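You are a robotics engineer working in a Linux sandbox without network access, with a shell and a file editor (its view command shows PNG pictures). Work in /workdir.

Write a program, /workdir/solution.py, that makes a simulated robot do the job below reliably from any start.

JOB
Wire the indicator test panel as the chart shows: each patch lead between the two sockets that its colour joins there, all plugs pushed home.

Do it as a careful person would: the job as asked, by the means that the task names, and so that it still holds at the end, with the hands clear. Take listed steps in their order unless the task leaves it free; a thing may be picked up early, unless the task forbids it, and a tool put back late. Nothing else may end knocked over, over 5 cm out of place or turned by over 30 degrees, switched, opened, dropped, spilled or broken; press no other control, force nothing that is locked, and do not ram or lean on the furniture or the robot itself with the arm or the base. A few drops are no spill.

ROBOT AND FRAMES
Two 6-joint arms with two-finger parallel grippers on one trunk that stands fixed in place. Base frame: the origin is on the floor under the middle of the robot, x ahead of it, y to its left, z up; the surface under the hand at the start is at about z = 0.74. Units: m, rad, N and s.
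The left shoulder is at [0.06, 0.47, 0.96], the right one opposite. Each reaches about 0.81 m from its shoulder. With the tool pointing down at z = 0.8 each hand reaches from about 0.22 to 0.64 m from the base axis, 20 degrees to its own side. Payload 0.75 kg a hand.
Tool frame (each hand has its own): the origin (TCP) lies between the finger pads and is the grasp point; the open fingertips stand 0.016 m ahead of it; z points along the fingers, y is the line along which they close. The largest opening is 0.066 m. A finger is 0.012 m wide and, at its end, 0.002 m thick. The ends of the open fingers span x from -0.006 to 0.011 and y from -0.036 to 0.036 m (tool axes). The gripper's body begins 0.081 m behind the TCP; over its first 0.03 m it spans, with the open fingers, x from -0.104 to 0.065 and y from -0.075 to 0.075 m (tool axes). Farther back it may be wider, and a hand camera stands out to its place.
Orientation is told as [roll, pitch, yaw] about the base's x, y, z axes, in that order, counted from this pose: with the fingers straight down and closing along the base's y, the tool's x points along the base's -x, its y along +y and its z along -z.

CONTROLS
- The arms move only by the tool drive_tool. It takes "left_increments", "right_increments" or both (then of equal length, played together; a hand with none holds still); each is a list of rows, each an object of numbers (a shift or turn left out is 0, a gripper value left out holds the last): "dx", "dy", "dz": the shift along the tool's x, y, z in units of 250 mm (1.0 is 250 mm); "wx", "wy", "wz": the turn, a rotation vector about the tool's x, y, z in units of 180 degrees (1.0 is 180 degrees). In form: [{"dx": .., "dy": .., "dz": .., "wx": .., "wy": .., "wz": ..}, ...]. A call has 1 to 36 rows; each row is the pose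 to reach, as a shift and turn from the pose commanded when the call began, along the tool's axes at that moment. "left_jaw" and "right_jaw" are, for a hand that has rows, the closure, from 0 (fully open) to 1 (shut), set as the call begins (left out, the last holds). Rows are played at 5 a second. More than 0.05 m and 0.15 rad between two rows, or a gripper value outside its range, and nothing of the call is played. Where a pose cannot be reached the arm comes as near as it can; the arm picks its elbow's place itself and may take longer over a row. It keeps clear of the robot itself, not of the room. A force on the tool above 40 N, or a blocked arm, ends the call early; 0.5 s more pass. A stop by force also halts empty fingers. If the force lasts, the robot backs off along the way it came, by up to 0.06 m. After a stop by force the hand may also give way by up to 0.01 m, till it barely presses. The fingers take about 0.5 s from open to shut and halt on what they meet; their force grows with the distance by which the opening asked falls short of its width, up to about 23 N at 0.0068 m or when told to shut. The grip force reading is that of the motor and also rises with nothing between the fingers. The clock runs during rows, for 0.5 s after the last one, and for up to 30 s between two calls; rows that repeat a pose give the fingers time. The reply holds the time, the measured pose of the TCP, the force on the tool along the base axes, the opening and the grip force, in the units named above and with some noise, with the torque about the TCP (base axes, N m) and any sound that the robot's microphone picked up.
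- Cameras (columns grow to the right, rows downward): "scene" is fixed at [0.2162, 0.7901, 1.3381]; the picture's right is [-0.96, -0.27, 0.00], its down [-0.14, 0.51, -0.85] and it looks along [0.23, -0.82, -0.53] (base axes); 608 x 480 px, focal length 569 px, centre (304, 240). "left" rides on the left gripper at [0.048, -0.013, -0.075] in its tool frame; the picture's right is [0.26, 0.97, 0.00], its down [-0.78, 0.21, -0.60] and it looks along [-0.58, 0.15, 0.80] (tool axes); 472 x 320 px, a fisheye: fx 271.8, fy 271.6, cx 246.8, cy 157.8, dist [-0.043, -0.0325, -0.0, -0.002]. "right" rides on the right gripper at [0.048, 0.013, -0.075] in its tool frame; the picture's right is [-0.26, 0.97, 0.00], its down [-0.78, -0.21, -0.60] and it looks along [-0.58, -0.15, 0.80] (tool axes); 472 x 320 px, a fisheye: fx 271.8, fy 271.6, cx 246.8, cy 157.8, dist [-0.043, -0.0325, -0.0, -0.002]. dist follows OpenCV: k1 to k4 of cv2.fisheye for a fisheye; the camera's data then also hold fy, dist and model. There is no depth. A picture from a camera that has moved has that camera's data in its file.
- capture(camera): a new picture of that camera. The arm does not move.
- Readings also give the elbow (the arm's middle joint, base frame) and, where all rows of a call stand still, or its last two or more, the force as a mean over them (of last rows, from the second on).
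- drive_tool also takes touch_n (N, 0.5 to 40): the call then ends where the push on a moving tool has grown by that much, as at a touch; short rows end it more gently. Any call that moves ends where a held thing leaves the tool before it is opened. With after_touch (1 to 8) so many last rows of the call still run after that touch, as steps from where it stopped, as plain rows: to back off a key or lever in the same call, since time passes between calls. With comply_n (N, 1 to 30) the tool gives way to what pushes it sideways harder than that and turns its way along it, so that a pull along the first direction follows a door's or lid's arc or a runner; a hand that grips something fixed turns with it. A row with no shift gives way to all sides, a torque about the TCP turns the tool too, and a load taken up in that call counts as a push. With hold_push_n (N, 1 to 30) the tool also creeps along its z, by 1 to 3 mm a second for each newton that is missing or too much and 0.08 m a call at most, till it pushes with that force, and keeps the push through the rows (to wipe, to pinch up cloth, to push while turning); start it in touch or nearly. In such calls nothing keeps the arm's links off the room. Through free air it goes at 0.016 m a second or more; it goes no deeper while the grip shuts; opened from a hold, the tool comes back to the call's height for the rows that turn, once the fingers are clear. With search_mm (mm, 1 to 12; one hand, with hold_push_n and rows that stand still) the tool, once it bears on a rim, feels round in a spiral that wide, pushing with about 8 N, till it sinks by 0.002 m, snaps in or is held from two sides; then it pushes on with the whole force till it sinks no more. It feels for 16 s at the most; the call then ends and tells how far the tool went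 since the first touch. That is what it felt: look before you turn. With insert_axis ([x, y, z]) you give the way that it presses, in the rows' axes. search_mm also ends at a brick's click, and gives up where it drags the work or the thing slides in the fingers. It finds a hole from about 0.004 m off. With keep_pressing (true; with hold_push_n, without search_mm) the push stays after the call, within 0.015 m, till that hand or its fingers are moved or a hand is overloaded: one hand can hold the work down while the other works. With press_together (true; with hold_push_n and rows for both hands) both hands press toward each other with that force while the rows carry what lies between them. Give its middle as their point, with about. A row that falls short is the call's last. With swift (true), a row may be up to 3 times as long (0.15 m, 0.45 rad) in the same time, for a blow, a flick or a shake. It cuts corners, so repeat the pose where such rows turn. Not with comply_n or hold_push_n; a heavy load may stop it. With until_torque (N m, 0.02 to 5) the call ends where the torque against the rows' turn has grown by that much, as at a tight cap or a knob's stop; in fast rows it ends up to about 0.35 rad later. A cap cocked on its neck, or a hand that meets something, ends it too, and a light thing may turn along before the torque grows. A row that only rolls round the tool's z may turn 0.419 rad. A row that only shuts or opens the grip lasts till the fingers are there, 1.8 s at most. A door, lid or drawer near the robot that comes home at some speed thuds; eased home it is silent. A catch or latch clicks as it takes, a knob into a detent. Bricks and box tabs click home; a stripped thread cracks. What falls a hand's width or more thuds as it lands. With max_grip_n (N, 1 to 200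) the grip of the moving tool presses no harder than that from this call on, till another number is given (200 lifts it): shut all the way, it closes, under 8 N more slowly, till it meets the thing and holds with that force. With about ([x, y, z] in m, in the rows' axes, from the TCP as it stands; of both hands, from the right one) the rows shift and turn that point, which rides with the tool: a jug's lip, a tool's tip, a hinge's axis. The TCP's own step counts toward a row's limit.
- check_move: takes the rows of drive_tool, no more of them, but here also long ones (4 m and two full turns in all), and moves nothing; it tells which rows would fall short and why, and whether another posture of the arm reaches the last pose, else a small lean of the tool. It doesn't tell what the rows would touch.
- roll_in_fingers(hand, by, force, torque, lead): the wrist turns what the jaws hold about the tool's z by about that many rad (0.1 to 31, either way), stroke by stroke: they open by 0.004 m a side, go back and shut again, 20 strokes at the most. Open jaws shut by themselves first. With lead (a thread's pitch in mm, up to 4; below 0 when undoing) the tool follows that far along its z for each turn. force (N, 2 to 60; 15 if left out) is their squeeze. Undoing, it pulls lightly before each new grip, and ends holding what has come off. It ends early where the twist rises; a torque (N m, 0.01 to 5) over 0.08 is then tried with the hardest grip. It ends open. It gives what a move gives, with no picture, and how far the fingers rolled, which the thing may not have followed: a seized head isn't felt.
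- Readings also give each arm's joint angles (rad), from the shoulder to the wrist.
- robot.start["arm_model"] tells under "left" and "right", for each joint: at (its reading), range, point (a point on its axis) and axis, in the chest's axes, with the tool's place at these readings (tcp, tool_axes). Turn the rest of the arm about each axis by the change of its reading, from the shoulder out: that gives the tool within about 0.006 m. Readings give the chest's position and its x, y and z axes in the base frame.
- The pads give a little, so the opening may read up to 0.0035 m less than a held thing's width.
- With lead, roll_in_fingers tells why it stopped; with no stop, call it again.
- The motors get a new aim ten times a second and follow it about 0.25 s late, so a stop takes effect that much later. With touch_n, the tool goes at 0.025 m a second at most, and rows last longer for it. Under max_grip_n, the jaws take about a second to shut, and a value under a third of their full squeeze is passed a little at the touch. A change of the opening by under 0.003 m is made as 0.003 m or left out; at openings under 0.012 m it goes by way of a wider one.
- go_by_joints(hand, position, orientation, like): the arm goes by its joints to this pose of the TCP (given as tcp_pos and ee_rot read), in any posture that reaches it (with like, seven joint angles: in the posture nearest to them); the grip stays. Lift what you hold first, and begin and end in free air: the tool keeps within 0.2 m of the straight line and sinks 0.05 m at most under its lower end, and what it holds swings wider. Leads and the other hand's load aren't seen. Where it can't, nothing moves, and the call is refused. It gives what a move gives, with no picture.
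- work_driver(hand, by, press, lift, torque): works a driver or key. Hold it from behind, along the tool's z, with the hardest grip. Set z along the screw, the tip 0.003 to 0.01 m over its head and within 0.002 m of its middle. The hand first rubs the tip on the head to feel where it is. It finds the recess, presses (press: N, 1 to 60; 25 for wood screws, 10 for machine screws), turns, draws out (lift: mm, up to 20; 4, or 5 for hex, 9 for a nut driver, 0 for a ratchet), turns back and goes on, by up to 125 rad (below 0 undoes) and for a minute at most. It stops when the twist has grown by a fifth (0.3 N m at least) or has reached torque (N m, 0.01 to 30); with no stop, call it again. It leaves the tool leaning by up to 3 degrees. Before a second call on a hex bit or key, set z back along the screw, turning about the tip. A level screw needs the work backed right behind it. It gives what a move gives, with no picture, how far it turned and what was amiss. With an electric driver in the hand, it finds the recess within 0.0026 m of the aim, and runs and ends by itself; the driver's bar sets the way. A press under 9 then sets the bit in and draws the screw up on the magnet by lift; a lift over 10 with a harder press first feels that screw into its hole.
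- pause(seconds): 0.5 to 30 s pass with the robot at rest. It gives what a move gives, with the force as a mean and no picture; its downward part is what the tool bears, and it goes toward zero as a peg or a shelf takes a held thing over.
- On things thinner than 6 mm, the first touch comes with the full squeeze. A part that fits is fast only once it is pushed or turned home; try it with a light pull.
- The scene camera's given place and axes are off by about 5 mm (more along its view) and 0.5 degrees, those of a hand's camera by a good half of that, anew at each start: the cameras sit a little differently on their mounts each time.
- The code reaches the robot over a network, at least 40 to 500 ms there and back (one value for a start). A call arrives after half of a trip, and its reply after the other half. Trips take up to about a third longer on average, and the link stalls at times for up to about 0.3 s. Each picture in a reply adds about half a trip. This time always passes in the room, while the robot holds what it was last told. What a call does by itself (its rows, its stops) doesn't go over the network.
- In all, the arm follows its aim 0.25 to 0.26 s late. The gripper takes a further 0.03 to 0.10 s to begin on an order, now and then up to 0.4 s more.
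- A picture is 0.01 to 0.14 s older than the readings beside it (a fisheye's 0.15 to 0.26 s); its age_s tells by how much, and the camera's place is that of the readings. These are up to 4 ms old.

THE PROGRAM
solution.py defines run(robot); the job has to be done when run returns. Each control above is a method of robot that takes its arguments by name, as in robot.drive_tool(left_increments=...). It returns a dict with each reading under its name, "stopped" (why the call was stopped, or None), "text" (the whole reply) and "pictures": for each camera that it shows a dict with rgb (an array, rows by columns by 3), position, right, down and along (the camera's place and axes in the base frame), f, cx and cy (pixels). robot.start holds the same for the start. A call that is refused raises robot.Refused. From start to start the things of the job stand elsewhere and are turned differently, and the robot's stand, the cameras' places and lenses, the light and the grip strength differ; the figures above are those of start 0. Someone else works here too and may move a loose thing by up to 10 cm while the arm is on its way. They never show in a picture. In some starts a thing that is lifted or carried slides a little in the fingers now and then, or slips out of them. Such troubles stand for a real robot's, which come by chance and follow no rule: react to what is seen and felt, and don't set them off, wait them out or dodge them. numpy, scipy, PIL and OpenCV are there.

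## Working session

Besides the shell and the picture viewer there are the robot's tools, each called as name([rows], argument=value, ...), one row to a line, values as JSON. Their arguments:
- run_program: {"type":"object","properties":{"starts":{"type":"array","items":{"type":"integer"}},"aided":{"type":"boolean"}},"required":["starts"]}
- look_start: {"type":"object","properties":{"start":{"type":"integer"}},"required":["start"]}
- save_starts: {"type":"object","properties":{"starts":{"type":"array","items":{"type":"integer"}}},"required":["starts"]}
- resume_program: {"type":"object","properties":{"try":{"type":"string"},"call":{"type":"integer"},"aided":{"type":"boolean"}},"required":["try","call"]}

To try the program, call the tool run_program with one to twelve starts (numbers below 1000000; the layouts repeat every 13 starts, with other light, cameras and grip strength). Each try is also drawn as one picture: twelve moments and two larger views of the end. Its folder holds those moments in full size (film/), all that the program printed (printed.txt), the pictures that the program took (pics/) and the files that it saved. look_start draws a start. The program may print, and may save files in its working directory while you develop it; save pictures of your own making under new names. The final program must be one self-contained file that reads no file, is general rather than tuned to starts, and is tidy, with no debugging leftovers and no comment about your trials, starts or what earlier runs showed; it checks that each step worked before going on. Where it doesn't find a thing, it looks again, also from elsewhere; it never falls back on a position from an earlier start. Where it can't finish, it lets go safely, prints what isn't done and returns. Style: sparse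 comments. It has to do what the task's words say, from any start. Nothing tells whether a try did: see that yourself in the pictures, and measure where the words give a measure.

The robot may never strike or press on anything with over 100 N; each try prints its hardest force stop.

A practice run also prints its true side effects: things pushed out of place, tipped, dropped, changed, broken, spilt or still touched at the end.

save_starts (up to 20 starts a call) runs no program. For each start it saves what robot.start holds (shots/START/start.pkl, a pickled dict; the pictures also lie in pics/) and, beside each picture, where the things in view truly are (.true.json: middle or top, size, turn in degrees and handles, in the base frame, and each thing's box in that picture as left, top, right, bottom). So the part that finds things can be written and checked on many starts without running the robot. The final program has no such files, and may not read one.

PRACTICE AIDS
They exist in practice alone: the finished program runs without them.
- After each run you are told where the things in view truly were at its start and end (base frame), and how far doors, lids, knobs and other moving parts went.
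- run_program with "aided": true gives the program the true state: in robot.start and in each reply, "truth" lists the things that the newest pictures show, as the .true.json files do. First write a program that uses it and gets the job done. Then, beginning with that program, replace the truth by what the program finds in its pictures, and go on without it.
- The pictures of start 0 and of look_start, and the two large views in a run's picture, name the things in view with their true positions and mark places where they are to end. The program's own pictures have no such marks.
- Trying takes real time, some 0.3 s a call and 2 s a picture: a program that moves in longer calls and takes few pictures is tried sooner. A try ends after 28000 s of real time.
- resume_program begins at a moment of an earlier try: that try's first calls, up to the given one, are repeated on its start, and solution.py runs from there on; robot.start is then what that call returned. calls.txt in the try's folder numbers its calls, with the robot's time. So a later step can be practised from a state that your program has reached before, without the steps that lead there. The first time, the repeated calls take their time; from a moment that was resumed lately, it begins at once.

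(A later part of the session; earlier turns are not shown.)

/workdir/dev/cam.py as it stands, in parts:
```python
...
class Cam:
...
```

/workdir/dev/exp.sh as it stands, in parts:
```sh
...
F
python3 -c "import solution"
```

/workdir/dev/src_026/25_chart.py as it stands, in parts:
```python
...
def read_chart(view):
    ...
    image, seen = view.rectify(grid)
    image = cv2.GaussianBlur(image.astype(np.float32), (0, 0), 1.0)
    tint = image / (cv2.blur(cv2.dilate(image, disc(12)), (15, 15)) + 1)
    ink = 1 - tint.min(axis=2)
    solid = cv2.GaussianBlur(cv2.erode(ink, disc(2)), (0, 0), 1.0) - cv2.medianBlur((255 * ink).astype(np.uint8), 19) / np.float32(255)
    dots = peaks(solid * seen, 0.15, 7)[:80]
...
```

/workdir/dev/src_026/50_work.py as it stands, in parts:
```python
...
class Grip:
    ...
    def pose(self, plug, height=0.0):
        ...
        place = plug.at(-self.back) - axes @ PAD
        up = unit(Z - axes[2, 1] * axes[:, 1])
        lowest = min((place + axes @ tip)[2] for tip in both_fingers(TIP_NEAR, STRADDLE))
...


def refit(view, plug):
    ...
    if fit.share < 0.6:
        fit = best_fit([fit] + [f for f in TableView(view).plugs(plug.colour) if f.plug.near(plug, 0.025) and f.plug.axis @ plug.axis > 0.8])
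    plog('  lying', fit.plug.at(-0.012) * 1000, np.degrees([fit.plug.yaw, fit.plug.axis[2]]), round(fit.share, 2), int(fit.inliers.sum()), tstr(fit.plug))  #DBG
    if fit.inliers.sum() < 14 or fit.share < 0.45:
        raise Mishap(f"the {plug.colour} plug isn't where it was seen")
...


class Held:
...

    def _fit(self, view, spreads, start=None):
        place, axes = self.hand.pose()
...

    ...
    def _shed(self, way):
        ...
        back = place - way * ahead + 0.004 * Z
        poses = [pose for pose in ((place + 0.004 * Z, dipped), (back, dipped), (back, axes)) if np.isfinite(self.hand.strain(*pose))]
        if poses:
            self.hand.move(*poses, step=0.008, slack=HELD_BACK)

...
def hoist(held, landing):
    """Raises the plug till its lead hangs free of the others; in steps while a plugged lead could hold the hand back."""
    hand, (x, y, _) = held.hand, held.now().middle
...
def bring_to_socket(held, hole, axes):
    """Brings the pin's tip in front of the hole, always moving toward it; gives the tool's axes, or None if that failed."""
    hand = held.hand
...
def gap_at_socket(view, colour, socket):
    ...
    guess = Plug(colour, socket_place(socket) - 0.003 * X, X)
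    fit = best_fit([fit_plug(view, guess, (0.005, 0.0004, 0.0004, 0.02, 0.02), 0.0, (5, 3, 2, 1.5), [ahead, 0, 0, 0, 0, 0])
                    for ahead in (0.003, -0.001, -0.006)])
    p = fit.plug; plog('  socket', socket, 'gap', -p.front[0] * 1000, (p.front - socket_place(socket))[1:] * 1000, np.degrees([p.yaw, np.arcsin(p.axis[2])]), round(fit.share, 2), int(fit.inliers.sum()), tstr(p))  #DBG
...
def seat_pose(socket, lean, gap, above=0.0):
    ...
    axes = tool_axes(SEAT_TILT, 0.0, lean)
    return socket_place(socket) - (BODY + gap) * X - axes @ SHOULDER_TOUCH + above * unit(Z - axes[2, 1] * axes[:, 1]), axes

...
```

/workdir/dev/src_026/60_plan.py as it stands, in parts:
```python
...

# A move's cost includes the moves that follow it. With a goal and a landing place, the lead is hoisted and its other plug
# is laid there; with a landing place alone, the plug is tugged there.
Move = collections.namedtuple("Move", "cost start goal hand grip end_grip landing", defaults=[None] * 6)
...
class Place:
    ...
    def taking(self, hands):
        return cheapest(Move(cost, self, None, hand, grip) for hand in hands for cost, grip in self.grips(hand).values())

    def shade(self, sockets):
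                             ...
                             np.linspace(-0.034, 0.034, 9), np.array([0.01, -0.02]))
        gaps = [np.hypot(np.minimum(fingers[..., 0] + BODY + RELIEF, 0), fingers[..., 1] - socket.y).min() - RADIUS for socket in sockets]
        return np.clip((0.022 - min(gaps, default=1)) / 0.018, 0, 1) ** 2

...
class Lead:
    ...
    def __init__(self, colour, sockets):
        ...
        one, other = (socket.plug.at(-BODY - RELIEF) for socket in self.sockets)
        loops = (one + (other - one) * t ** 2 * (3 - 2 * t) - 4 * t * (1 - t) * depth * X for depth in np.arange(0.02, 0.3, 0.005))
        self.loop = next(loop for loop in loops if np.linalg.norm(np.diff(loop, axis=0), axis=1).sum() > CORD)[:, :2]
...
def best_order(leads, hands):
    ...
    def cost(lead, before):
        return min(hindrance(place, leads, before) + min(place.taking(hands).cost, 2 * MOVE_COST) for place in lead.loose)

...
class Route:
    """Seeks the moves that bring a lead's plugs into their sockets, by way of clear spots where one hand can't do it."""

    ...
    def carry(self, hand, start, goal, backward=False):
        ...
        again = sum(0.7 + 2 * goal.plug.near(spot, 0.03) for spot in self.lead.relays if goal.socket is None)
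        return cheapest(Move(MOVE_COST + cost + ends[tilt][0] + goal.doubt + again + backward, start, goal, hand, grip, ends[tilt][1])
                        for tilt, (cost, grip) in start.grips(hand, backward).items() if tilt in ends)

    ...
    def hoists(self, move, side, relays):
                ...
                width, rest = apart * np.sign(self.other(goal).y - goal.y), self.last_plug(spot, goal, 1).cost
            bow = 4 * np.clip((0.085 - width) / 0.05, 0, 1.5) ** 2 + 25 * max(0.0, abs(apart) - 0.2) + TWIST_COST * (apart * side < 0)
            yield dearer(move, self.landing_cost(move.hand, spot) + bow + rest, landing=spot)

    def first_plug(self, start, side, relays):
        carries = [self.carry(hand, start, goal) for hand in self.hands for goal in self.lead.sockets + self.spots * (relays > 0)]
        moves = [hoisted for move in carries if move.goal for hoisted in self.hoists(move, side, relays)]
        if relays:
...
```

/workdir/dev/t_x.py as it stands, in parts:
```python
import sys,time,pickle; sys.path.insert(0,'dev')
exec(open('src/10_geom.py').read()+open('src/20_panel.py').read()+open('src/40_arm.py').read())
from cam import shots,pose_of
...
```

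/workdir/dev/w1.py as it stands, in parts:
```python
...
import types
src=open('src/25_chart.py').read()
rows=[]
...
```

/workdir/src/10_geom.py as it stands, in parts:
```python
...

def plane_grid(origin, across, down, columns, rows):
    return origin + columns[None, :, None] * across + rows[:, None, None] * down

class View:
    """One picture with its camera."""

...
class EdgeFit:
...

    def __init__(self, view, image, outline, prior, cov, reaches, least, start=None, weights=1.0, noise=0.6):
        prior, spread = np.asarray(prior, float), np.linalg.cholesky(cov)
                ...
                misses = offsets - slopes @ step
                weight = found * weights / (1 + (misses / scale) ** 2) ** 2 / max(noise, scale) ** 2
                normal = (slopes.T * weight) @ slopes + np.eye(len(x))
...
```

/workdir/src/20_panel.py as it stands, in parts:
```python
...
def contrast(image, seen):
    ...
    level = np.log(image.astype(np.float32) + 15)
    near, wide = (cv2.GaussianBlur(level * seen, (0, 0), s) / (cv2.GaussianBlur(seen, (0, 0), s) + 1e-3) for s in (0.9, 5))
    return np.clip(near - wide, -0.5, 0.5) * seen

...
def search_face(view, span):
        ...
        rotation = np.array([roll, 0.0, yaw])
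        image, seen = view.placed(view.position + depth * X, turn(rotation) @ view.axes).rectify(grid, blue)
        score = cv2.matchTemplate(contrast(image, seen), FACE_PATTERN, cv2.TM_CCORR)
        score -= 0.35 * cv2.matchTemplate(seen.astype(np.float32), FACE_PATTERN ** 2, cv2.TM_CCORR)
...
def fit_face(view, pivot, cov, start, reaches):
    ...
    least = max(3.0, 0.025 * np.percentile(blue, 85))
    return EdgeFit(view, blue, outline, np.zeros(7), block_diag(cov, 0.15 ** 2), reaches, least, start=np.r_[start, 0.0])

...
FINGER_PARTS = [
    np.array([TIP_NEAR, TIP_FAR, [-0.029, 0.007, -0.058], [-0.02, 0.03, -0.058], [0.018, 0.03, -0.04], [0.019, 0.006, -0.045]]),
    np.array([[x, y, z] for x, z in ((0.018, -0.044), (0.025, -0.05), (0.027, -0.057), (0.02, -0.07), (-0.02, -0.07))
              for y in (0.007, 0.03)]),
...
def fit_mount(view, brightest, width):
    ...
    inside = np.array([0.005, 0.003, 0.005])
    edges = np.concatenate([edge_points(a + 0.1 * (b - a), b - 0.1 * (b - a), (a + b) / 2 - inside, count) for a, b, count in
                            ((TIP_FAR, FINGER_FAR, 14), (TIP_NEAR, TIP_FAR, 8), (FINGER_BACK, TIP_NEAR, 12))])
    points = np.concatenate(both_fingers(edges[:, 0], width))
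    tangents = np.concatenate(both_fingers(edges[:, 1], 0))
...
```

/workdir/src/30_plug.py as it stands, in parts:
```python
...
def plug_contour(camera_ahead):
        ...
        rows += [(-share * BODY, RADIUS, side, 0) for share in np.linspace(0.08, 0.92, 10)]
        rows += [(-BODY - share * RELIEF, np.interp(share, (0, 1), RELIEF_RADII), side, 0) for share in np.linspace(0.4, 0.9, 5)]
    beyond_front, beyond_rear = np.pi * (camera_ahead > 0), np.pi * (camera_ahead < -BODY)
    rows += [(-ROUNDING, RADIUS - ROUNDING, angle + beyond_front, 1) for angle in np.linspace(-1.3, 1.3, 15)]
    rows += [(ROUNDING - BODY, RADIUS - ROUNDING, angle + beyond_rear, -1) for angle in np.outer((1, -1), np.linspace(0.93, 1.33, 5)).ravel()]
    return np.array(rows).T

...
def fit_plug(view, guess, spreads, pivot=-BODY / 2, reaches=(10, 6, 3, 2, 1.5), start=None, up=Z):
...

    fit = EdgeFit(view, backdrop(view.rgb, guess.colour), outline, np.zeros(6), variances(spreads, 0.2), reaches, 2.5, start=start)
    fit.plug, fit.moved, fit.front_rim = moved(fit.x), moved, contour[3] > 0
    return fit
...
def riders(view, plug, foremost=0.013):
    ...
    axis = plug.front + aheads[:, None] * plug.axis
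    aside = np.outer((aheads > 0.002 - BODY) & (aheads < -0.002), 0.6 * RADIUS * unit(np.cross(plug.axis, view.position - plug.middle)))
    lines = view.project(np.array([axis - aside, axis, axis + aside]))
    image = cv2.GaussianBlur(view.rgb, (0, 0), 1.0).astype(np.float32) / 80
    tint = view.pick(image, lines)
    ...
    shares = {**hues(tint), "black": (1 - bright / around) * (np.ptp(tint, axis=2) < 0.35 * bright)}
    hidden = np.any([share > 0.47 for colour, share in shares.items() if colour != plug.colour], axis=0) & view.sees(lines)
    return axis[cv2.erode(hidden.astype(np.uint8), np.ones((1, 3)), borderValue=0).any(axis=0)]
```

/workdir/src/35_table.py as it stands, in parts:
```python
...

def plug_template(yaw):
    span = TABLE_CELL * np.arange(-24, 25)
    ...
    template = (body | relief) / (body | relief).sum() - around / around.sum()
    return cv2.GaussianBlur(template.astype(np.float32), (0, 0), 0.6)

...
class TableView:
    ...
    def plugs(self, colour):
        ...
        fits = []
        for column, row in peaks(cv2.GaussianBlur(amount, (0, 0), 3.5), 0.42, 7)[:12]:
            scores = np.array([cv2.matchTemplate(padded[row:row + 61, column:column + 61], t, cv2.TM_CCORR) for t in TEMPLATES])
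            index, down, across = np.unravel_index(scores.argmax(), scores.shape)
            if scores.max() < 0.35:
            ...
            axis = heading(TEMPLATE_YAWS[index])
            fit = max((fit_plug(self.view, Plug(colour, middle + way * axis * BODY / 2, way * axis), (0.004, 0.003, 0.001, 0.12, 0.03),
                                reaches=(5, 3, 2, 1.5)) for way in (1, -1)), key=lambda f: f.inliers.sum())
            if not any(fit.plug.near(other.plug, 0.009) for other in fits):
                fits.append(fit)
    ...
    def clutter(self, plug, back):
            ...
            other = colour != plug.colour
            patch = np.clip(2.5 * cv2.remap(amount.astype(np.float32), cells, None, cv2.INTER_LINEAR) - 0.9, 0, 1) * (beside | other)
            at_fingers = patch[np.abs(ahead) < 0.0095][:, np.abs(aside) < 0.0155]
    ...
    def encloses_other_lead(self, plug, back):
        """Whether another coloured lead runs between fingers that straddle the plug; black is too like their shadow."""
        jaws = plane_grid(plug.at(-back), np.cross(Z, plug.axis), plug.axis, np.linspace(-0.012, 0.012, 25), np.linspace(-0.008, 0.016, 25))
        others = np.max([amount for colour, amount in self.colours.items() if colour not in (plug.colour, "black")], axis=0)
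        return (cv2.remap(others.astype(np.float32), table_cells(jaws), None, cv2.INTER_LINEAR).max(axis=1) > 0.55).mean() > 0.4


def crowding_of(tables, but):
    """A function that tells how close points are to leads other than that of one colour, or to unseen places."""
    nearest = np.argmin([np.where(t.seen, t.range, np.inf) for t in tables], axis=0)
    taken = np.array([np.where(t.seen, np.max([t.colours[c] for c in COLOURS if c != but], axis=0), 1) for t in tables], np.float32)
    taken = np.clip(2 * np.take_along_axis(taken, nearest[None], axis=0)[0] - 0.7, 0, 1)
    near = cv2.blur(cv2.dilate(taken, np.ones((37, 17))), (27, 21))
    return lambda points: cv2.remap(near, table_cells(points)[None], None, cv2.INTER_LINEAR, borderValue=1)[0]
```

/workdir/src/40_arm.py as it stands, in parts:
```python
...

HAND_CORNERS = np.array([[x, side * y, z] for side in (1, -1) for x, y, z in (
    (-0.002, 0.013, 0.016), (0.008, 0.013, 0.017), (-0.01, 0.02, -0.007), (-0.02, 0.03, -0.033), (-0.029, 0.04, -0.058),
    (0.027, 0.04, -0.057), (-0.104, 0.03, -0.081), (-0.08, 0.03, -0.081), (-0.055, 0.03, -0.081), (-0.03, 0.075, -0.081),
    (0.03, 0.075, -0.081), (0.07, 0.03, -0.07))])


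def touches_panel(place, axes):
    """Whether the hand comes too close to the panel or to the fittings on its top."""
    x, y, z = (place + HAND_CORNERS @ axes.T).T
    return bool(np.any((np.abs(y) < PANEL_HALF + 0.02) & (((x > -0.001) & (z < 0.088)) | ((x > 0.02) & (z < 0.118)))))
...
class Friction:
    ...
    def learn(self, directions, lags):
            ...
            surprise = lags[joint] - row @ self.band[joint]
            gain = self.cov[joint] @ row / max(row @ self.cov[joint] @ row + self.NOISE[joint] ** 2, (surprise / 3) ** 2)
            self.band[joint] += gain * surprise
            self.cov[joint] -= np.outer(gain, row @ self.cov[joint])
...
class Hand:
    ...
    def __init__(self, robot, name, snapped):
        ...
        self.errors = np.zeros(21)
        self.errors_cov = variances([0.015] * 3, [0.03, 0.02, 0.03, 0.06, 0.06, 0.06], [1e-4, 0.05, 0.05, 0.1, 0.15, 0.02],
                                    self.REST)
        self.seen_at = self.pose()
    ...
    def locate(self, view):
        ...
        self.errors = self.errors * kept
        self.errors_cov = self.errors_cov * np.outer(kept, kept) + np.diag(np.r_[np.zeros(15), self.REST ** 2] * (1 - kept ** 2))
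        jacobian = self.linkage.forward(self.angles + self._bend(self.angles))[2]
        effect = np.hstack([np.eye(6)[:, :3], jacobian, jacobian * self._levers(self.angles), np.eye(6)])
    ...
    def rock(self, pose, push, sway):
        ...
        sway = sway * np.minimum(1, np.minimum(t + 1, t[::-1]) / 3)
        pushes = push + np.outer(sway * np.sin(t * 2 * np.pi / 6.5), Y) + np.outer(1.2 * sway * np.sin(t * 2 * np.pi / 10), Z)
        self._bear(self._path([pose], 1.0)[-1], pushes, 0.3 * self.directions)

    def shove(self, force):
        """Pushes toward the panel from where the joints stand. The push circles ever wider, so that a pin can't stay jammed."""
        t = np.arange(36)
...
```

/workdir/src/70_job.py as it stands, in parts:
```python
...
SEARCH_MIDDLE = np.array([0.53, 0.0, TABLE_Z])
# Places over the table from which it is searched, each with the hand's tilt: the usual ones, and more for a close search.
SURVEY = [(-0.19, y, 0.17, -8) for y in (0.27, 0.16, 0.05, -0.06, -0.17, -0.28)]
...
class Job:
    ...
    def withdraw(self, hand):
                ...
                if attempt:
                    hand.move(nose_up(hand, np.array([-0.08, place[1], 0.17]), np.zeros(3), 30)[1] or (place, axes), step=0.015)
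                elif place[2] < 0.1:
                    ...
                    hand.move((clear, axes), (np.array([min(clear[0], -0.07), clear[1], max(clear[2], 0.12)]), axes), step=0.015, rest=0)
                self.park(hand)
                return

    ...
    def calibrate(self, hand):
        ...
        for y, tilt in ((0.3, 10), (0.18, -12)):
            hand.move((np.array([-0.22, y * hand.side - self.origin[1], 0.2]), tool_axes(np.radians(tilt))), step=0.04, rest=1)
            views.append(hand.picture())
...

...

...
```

```bash
cd /workdir; grep -n "weights\|noise=" src/*.py; python3 - <<'E'
exec(open('/workdir/dev/ed.py').read())
f='10_geom.py'
sub(f,"start=None, weights=1.0, noise=0.6):","start=None):")
sub(f,"found * weights / (1 + (misses / scale) ** 2) ** 2 / max(noise, scale) ** 2","found / (1 + (misses / scale) ** 2) ** 2 / max(0.6, scale) ** 2")
f='20_panel.py'
sub(f,"""    near, wide = (cv2.GaussianBlur(level * seen, (0, 0), s) / (cv2.GaussianBlur(seen, (0, 0), s) + 1e-3) for s in (0.9, 5))
""","""    near, wide = (blur(level * seen, s) / (blur(seen, s) + 1e-3) for s in (0.9, 5))
""")
sub('10_geom.py',"""class View:
""","""def blur(image, spread):
    return cv2.GaussianBlur(image, (0, 0), spread)


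class View:
""")
sub(f,"""    return EdgeFit(view, blue, outline, np.zeros(7), block_diag(cov, 0.15 ** 2), reaches, least, start=np.r_[start, 0.0])""",
"""    return EdgeFit(view, blue, outline, np.zeros(7), block_diag(cov, 0.15 ** 2), reaches, least, np.r_[start, 0.0])""")
sub(f,"""[-0.029, 0.007, -0.058], [-0.02, 0.03, -0.058], [0.018, 0.03, -0.04], [0.019, 0.006, -0.045]]),""",
"""[-0.029, 0.007, -0.058], [-0.02, 0.03, -0.058],
              [0.018, 0.03, -0.04], [0.019, 0.006, -0.045]]),""")
sub(f,"""    edges = np.concatenate([edge_points(a + 0.1 * (b - a), b - 0.1 * (b - a), (a + b) / 2 - inside, count) for a, b, count in
                            ((TIP_FAR, FINGER_FAR, 14), (TIP_NEAR, TIP_FAR, 8), (FINGER_BACK, TIP_NEAR, 12))])
""","""    sides = ((TIP_FAR, FINGER_FAR, 14), (TIP_NEAR, TIP_FAR, 8), (FINGER_BACK, TIP_NEAR, 12))
    edges = np.concatenate([edge_points(a + 0.1 * (b - a), b - 0.1 * (b - a), (a + b) / 2 - inside, count)
                            for a, b, count in sides])
""")
f='25_chart.py'
sub(f,"image = cv2.GaussianBlur(image.astype(np.float32), (0, 0), 1.0)","image = blur(image.astype(np.float32), 1.0)")
sub(f,"cv2.GaussianBlur(cv2.erode(ink, disc(2)), (0, 0), 1.0) -","blur(cv2.erode(ink, disc(2)), 1.0) -")
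f='30_plug.py'
sub(f,"""RELIEF_RADII), side, 0) for share in np.linspace(0.4, 0.9, 5)]""","""RELIEF_RADII), side, 0)
                 for share in np.linspace(0.4, 0.9, 5)]""")
sub(f,"""angle + beyond_rear, -1) for angle in np.outer(""","""angle + beyond_rear, -1)
             for angle in np.outer(""")
sub(f,"""    fit = EdgeFit(view, backdrop(view.rgb, guess.colour), outline, np.zeros(6), variances(spreads, 0.2), reaches, 2.5, start=start)
""","""    image = backdrop(view.rgb, guess.colour)
    fit = EdgeFit(view, image, outline, np.zeros(6), variances(spreads, 0.2), reaches, 2.5, start)
""")
sub(f,"""    aside = np.outer((aheads > 0.002 - BODY) & (aheads < -0.002), 0.6 * RADIUS * unit(np.cross(plug.axis, view.position - plug.middle)))
""","""    on_body = (aheads > 0.002 - BODY) & (aheads < -0.002)
    aside = np.outer(on_body, 0.6 * RADIUS * unit(np.cross(plug.axis, view.position - plug.middle)))
""")
sub(f,"image = cv2.GaussianBlur(view.rgb, (0, 0), 1.0).astype(np.float32) / 80","image = blur(view.rgb, 1.0).astype(np.float32) / 80")
sub(f,"""    hidden = np.any([share > 0.47 for colour, share in shares.items() if colour != plug.colour], axis=0) & view.sees(lines)
""","""    foreign = np.any([share > 0.47 for colour, share in shares.items() if colour != plug.colour], axis=0)
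    hidden = foreign & view.sees(lines)
""")
f='35_table.py'
sub(f,"return cv2.GaussianBlur(template.astype(np.float32), (0, 0), 0.6)","return blur(template.astype(np.float32), 0.6)")
sub(f,"peaks(cv2.GaussianBlur(amount, (0, 0), 3.5), 0.42, 7)","peaks(blur(amount, 3.5), 0.42, 7)")
sub(f,"""            scores = np.array([cv2.matchTemplate(padded[row:row + 61, column:column + 61], t, cv2.TM_CCORR) for t in TEMPLATES])
""","""            patch = padded[row:row + 61, column:column + 61]
            scores = np.array([cv2.matchTemplate(patch, template, cv2.TM_CCORR) for template in TEMPLATES])
""")
sub(f,"""            fit = max((fit_plug(self.view, Plug(colour, middle + way * axis * BODY / 2, way * axis), (0.004, 0.003, 0.001, 0.12, 0.03),
                                reaches=(5, 3, 2, 1.5)) for way in (1, -1)), key=lambda f: f.inliers.sum())
""","""            guesses = [Plug(colour, middle + way * axis * BODY / 2, way * axis) for way in (1, -1)]
            fit = max((fit_plug(self.view, guess, (0.004, 0.003, 0.001, 0.12, 0.03), reaches=(5, 3, 2, 1.5))
                       for guess in guesses), key=lambda f: f.inliers.sum())
""")
sub(f,"""def plug_template(yaw):""","""def sample(image, cells):
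    return cv2.remap(image.astype(np.float32), cells, None, cv2.INTER_LINEAR)


def plug_template(yaw):""")
sub(f,"2.5 * cv2.remap(amount.astype(np.float32), cells, None, cv2.INTER_LINEAR) - 0.9","2.5 * sample(amount, cells) - 0.9")
between(f,"        jaws = plane_grid(","\n\ndef crowding_of",'''        jaws = plane_grid(plug.at(-back), np.cross(Z, plug.axis), plug.axis,
                          np.linspace(-0.012, 0.012, 25), np.linspace(-0.008, 0.016, 25))
        others = np.max([self.colours[colour] for colour in COLOURS if colour not in (plug.colour, "black")], axis=0)
        return (sample(others, table_cells(jaws)).max(axis=1) > 0.55).mean() > 0.4
''')
sub(f,"""    taken = np.array([np.where(t.seen, np.max([t.colours[c] for c in COLOURS if c != but], axis=0), 1) for t in tables], np.float32)
""","""    taken = np.array([np.where(t.seen, np.max([t.colours[c] for c in COLOURS if c != but], axis=0), 1)
                      for t in tables], np.float32)
""")
f='40_arm.py'
between(f,"HAND_CORNERS = np.array(","\n\ndef touches_panel",'''HAND_CORNERS = np.array([[x, side * y, z] for side in (1, -1) for x, y, z in (
    (-0.002, 0.013, 0.016), (0.008, 0.013, 0.017), (-0.01, 0.02, -0.007), (-0.02, 0.03, -0.033),
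    (-0.029, 0.04, -0.058), (0.027, 0.04, -0.057), (-0.104, 0.03, -0.081), (-0.08, 0.03, -0.081),
    (-0.055, 0.03, -0.081), (-0.03, 0.075, -0.081), (0.03, 0.075, -0.081), (0.07, 0.03, -0.07))])
''')
sub(f,"""            gain = self.cov[joint] @ row / max(row @ self.cov[joint] @ row + self.NOISE[joint] ** 2, (surprise / 3) ** 2)
""","""            doubt = max(row @ self.cov[joint] @ row + self.NOISE[joint] ** 2, (surprise / 3) ** 2)
            gain = self.cov[joint] @ row / doubt
""")
sub(f,"""0.06, 0.06, 0.06], [1e-4, 0.05, 0.05, 0.1, 0.15, 0.02],
                                    self.REST)""","""0.06, 0.06, 0.06],
                                    [1e-4, 0.05, 0.05, 0.1, 0.15, 0.02], self.REST)""")
sub(f,"""        self.errors_cov = self.errors_cov * np.outer(kept, kept) + np.diag(np.r_[np.zeros(15), self.REST ** 2] * (1 - kept ** 2))
""","""        drift = np.r_[np.zeros(15), self.REST ** 2] * (1 - kept ** 2)
        self.errors_cov = self.errors_cov * np.outer(kept, kept) + np.diag(drift)
""")
sub(f,"""        pushes = push + np.outer(sway * np.sin(t * 2 * np.pi / 6.5), Y) + np.outer(1.2 * sway * np.sin(t * 2 * np.pi / 10), Z)
""","""        sideways, upward = sway * np.sin(t * 2 * np.pi / 6.5), 1.2 * sway * np.sin(t * 2 * np.pi / 10)
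        pushes = push + np.outer(sideways, Y) + np.outer(upward, Z)
""")
sub(f,"Pushes toward the panel from where the joints stand. The push circles ever wider, so that a pin can't stay jammed.","Pushes toward the panel; the push circles ever wider, so that a pin can't stay jammed.")
f='50_work.py'
sub(f,"""        fit = best_fit([fit] + [f for f in TableView(view).plugs(plug.colour) if f.plug.near(plug, 0.025) and f.plug.axis @ plug.axis > 0.8])
""","""        fit = best_fit([fit] + [f for f in TableView(view).plugs(plug.colour)
                                if f.plug.near(plug, 0.025) and f.plug.axis @ plug.axis > 0.8])
""")
sub(f,"""(back, dipped), (back, axes)) if np.isfinite(""","""(back, dipped), (back, axes))
                 if np.isfinite(""")
sub(f,"Raises the plug till its lead hangs free of the others; in steps while a plugged lead could hold the hand back.","Raises the plug till its lead hangs free; in steps while a plugged lead could hold the hand back.")
sub(f,"Brings the pin's tip in front of the hole, always moving toward it; gives the tool's axes, or None if that failed.","Brings the pin's tip in front of the hole; gives the tool's axes, or None if that failed.")
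sub(f,"""    fit = best_fit([fit_plug(view, guess, (0.005, 0.0004, 0.0004, 0.02, 0.02), 0.0, (5, 3, 2, 1.5), [ahead, 0, 0, 0, 0, 0])
""","""    spreads = (0.005, 0.0004, 0.0004, 0.02, 0.02)
    fit = best_fit([fit_plug(view, guess, spreads, 0.0, (5, 3, 2, 1.5), [ahead, 0, 0, 0, 0, 0])
""")
sub(f,"axes @ SHOULDER_TOUCH + above * unit(Z - axes[2, 1] * axes[:, 1]), axes","axes @ SHOULDER_TOUCH + above * way_up(axes), axes")
sub(f,"up = unit(Z - axes[2, 1] * axes[:, 1])","up = way_up(axes)")
sub('10_geom.py',"""def plane_grid(""",'''def way_up(axes):
    """The steepest direction in which open fingers slide off what lies between them."""
    return unit(Z - axes[2, 1] * axes[:, 1])


def plane_grid(''')
f='60_plan.py'
sub(f,"""# A move's cost includes the moves that follow it. With a goal and a landing place, the lead is hoisted and its other plug
# is laid there; with a landing place alone, the plug is tugged there.""","""# A move's cost includes the moves that follow it. With a goal and a landing place, the lead is hoisted and its
# other plug is laid there; with a landing place alone, the plug is tugged there.""")
sub(f,"""Move(cost, self, None, hand, grip) for hand in hands""","""Move(cost, self, None, hand, grip)
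                        for hand in hands""")
sub(f,""".min() - RADIUS for socket in sockets]""",""".min() - RADIUS
                for socket in sockets]""")
sub(f,"""depth * X for depth in np.arange(0.02, 0.3, 0.005))""","""depth * X
                 for depth in np.arange(0.02, 0.3, 0.005))""")
sub(f,"""2 * MOVE_COST) for place in lead.loose)""","""2 * MOVE_COST)
                   for place in lead.loose)""")
sub(f,"Seeks the moves that bring a lead's plugs into their sockets, by way of clear spots where one hand can't do it.","Seeks the moves that bring a lead's plugs into their sockets, if need be by way of clear spots.")
sub(f,"""+ again + backward, start, goal, hand, grip, ends[tilt][1])""","""+ again + backward,
                             start, goal, hand, grip, ends[tilt][1])""")
sub(f,"""            bow = 4 * np.clip((0.085 - width) / 0.05, 0, 1.5) ** 2 + 25 * max(0.0, abs(apart) - 0.2) + TWIST_COST * (apart * side < 0)
""","""            bow = (4 * np.clip((0.085 - width) / 0.05, 0, 1.5) ** 2 + 25 * max(0.0, abs(apart) - 0.2)
                   + TWIST_COST * (apart * side < 0))
""")
sub(f,"""        carries = [self.carry(hand, start, goal) for hand in self.hands for goal in self.lead.sockets + self.spots * (relays > 0)]
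""","""        goals = self.lead.sockets + self.spots * (relays > 0)
        carries = [self.carry(hand, start, goal) for hand in self.hands for goal in goals]
""")
f='70_job.py'
sub(f,"# Places over the table from which it is searched, each with the hand's tilt: the usual ones, and more for a close search.","# Places and tilts from which the hands search the table: the usual ones, and more for a close search.")
between(f,"                    hand.move(nose_up(hand, np.array([-0.08","                self.park(hand)\n                return",'''                    high = nose_up(hand, np.array([-0.08, place[1], 0.17]), np.zeros(3), 30)[1]
                    hand.move(high or (place, axes), step=0.015)
                elif place[2] < 0.1:
                    clear = place + 0.035 * way_up(axes) - 0.006 * X * (place[0] > -0.04)
                    high = np.array([min(clear[0], -0.07), clear[1], max(clear[2], 0.12)])
                    hand.move((clear, axes), (high, axes), step=0.015, rest=0)
''')
sub(f,"""            hand.move((np.array([-0.22, y * hand.side - self.origin[1], 0.2]), tool_axes(np.radians(tilt))), step=0.04, rest=1)
""","""            place = np.array([-0.22, y * hand.side - self.origin[1], 0.2])
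            hand.move((place, tool_axes(np.radians(tilt))), step=0.04, rest=1)
""")
sub(f,"""            tables += [TableView(self.look_from(hand, *station)) for station in sorted(own, key=lambda s: -s[1] * hand.side)]
""","""            own.sort(key=lambda s: -s[1] * hand.side)
            tables += [TableView(self.look_from(hand, *station)) for station in own]
""")
sub(f,"""        grid = plane_grid(LYING_Z * Z, -Y, -X, np.arange(-0.27, 0.271, 0.005), np.arange(0.1, 0.191, 0.015)).reshape(-1, 3)
""","""        columns, rows = np.arange(-0.27, 0.271, 0.005), np.arange(0.1, 0.191, 0.015)
        grid = plane_grid(LYING_Z * Z, -Y, -X, columns, rows).reshape(-1, 3)
""")
sub(f,"""len(self.failures_at(landing.plug)) + min(landing""","""len(self.failures_at(landing.plug))
                        + min(landing""")
sub(f,"""        for lead in sorted(best_order(self.leads, self.hands), key=lambda lead: not (lead.plugged or lead is self.begun)):
""","""        order = best_order(self.leads, self.hands)
        for lead in sorted(order, key=lambda lead: not (lead.plugged or lead is self.begun)):
""")
sub(f,"""for tail in place.tails[:2] for way in self.tugs(""","""for tail in place.tails[:2]
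                                   for way in self.tugs(""")
sub(f,"""        return easiest_lean(hand, SOCKET_LEANS, lambda lean: [seat_pose(""","""        return easiest_lean(hand, SOCKET_LEANS,
                            lambda lean: [seat_pose(""")
sub(f,"Lays a plug on a clear spot nearby; or where it was taken, if it is still there or something holds it back.","Lays a plug on a clear spot nearby; or where it was taken, if it is still there or is held back.")
between(f,"        ways = sorted(((spot.doubt","            if not held.is_held():",'''        ways = [(spot.doubt + 12 * abs(spot.y - plug.front[1]) + cost, spot.plug, end_grip) for spot in self.spots
                for tilt, (cost, end_grip) in spot.grips(hand, grip.backward).items() if tilt == grip.tilt]
        back = [(0, held.lay, grip)] * (2 if hand.was_stopped or not held.under_way else 0)
        for _, spot, end_grip in back + sorted(ways, key=lambda way: way[0])[:3]:
''')
E
for f in src/*.py; do grep -v '#DBG' $f | awk -v f=$(basename $f) 'length>120{print f": "$0}'; done
cat > dev/final.sh <<'E'
#!/bin/bash
cd /workdir
cat src/*.py | grep -v '#DBG' | python3 -c "
import sys,re
s=sys.stdin.read()
s=re.sub(r'\n{2,}(# -----)', r'\n\n\n\1', s); s=re.sub(r'\n{4,}','\n\n\n',s)
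sys.stdout.write(s.rstrip()+'\n')" > solution.py
python3 -c "import solution" && ! grep -n "plog\|tstr\|note_view\|note_plan\|DBG\|open(" solution.py
E
chmod +x dev/final.sh; dev/final.sh; wc solution.py
```

```text
src/10_geom.py:133:    def __init__(self, view, image, outline, prior, cov, reaches, least, start=None, weights=1.0, noise=0.6):
src/10_geom.py:146:                weight = found * weights / (1 + (misses / scale) ** 2) ** 2 / max(noise, scale) ** 2
 1842 10520 88607 solution.py
```

```bash
cd /workdir; cat > dev/replay.py <<'E'
import sys,pickle,importlib.util,os,time
sp=importlib.util.spec_from_file_location('S','/workdir/solution.py'); S=importlib.util.module_from_spec(sp); sp.loader.exec_module(S)
def same(a,b):
    if isinstance(a,dict): return isinstance(b,dict) and a.keys()==b.keys() and all(same(a[k],b[k]) for k in a)
    if isinstance(a,(list,tuple)): return isinstance(b,(list,tuple)) and len(a)==len(b) and all(same(x,y) for x,y in zip(a,b))
    return a==b or (isinstance(a,float) and abs(a-b)<1e-5)
class Div(BaseException): pass
class R:
    class Refused(Exception): pass
    def __init__(s,log): s.log=log; s.start=log[0][2]; s.k=0
    def __getattr__(s,name):
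        def f(**kw):
            s.k+=1
            if s.k>=len(s.log) or s.log[s.k][0]!=name or not same(s.log[s.k][1],kw): raise Div()
            return s.log[s.k][2]
        return f
for run in sys.argv[1:]:
    r=R(pickle.load(open(f'/workdir/runs/{run}/log.pkl','rb'))); t=time.process_time()
    try: S.run(r); print(run,'ended at',r.k,'of',len(r.log),round(time.process_time()-t),'s')
    except Div: print(run,'DIVERGED at',r.k,'of',len(r.log))
E
(python3 dev/replay.py 026_start118 026_start133 > /tmp/a.txt 2>&1 &  python3 dev/replay.py 026_start103 026_start129 > /tmp/b.txt 2>&1; wait); cat /tmp/a.txt /tmp/b.txt | cut -c1-200
```

```text
Setback: the black plug didn't go into LAMP -.
All four leads are wired as the chart shows, and all plugs are home.
026_start118 ended at 973 of 988 38 s
Setback: the right arm stopped in row 1 (right hand): the force on the tool passed its limit at 40 N (the readings are from after the stop).
Setback: the yellow plug has turned too far in the fingers.
All four leads are wired as the chart shows, and all plugs are home.
026_start133 ended at 871 of 886 32 s
Setback: another lead lies between the fingers and the black plug.
Setback: the left arm didn't get where it was sent.
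Setback: the left arm didn't get where it was sent.
All four leads are wired as the chart shows, and all plugs are home.
026_start103 ended at 962 of 977 58 s
Setback: the left arm stopped in row 3 (left hand): the held thing left the tool.
All four leads are wired as the chart shows, and all plugs are home.
026_start129 ended at 787 of 802 36 s
```

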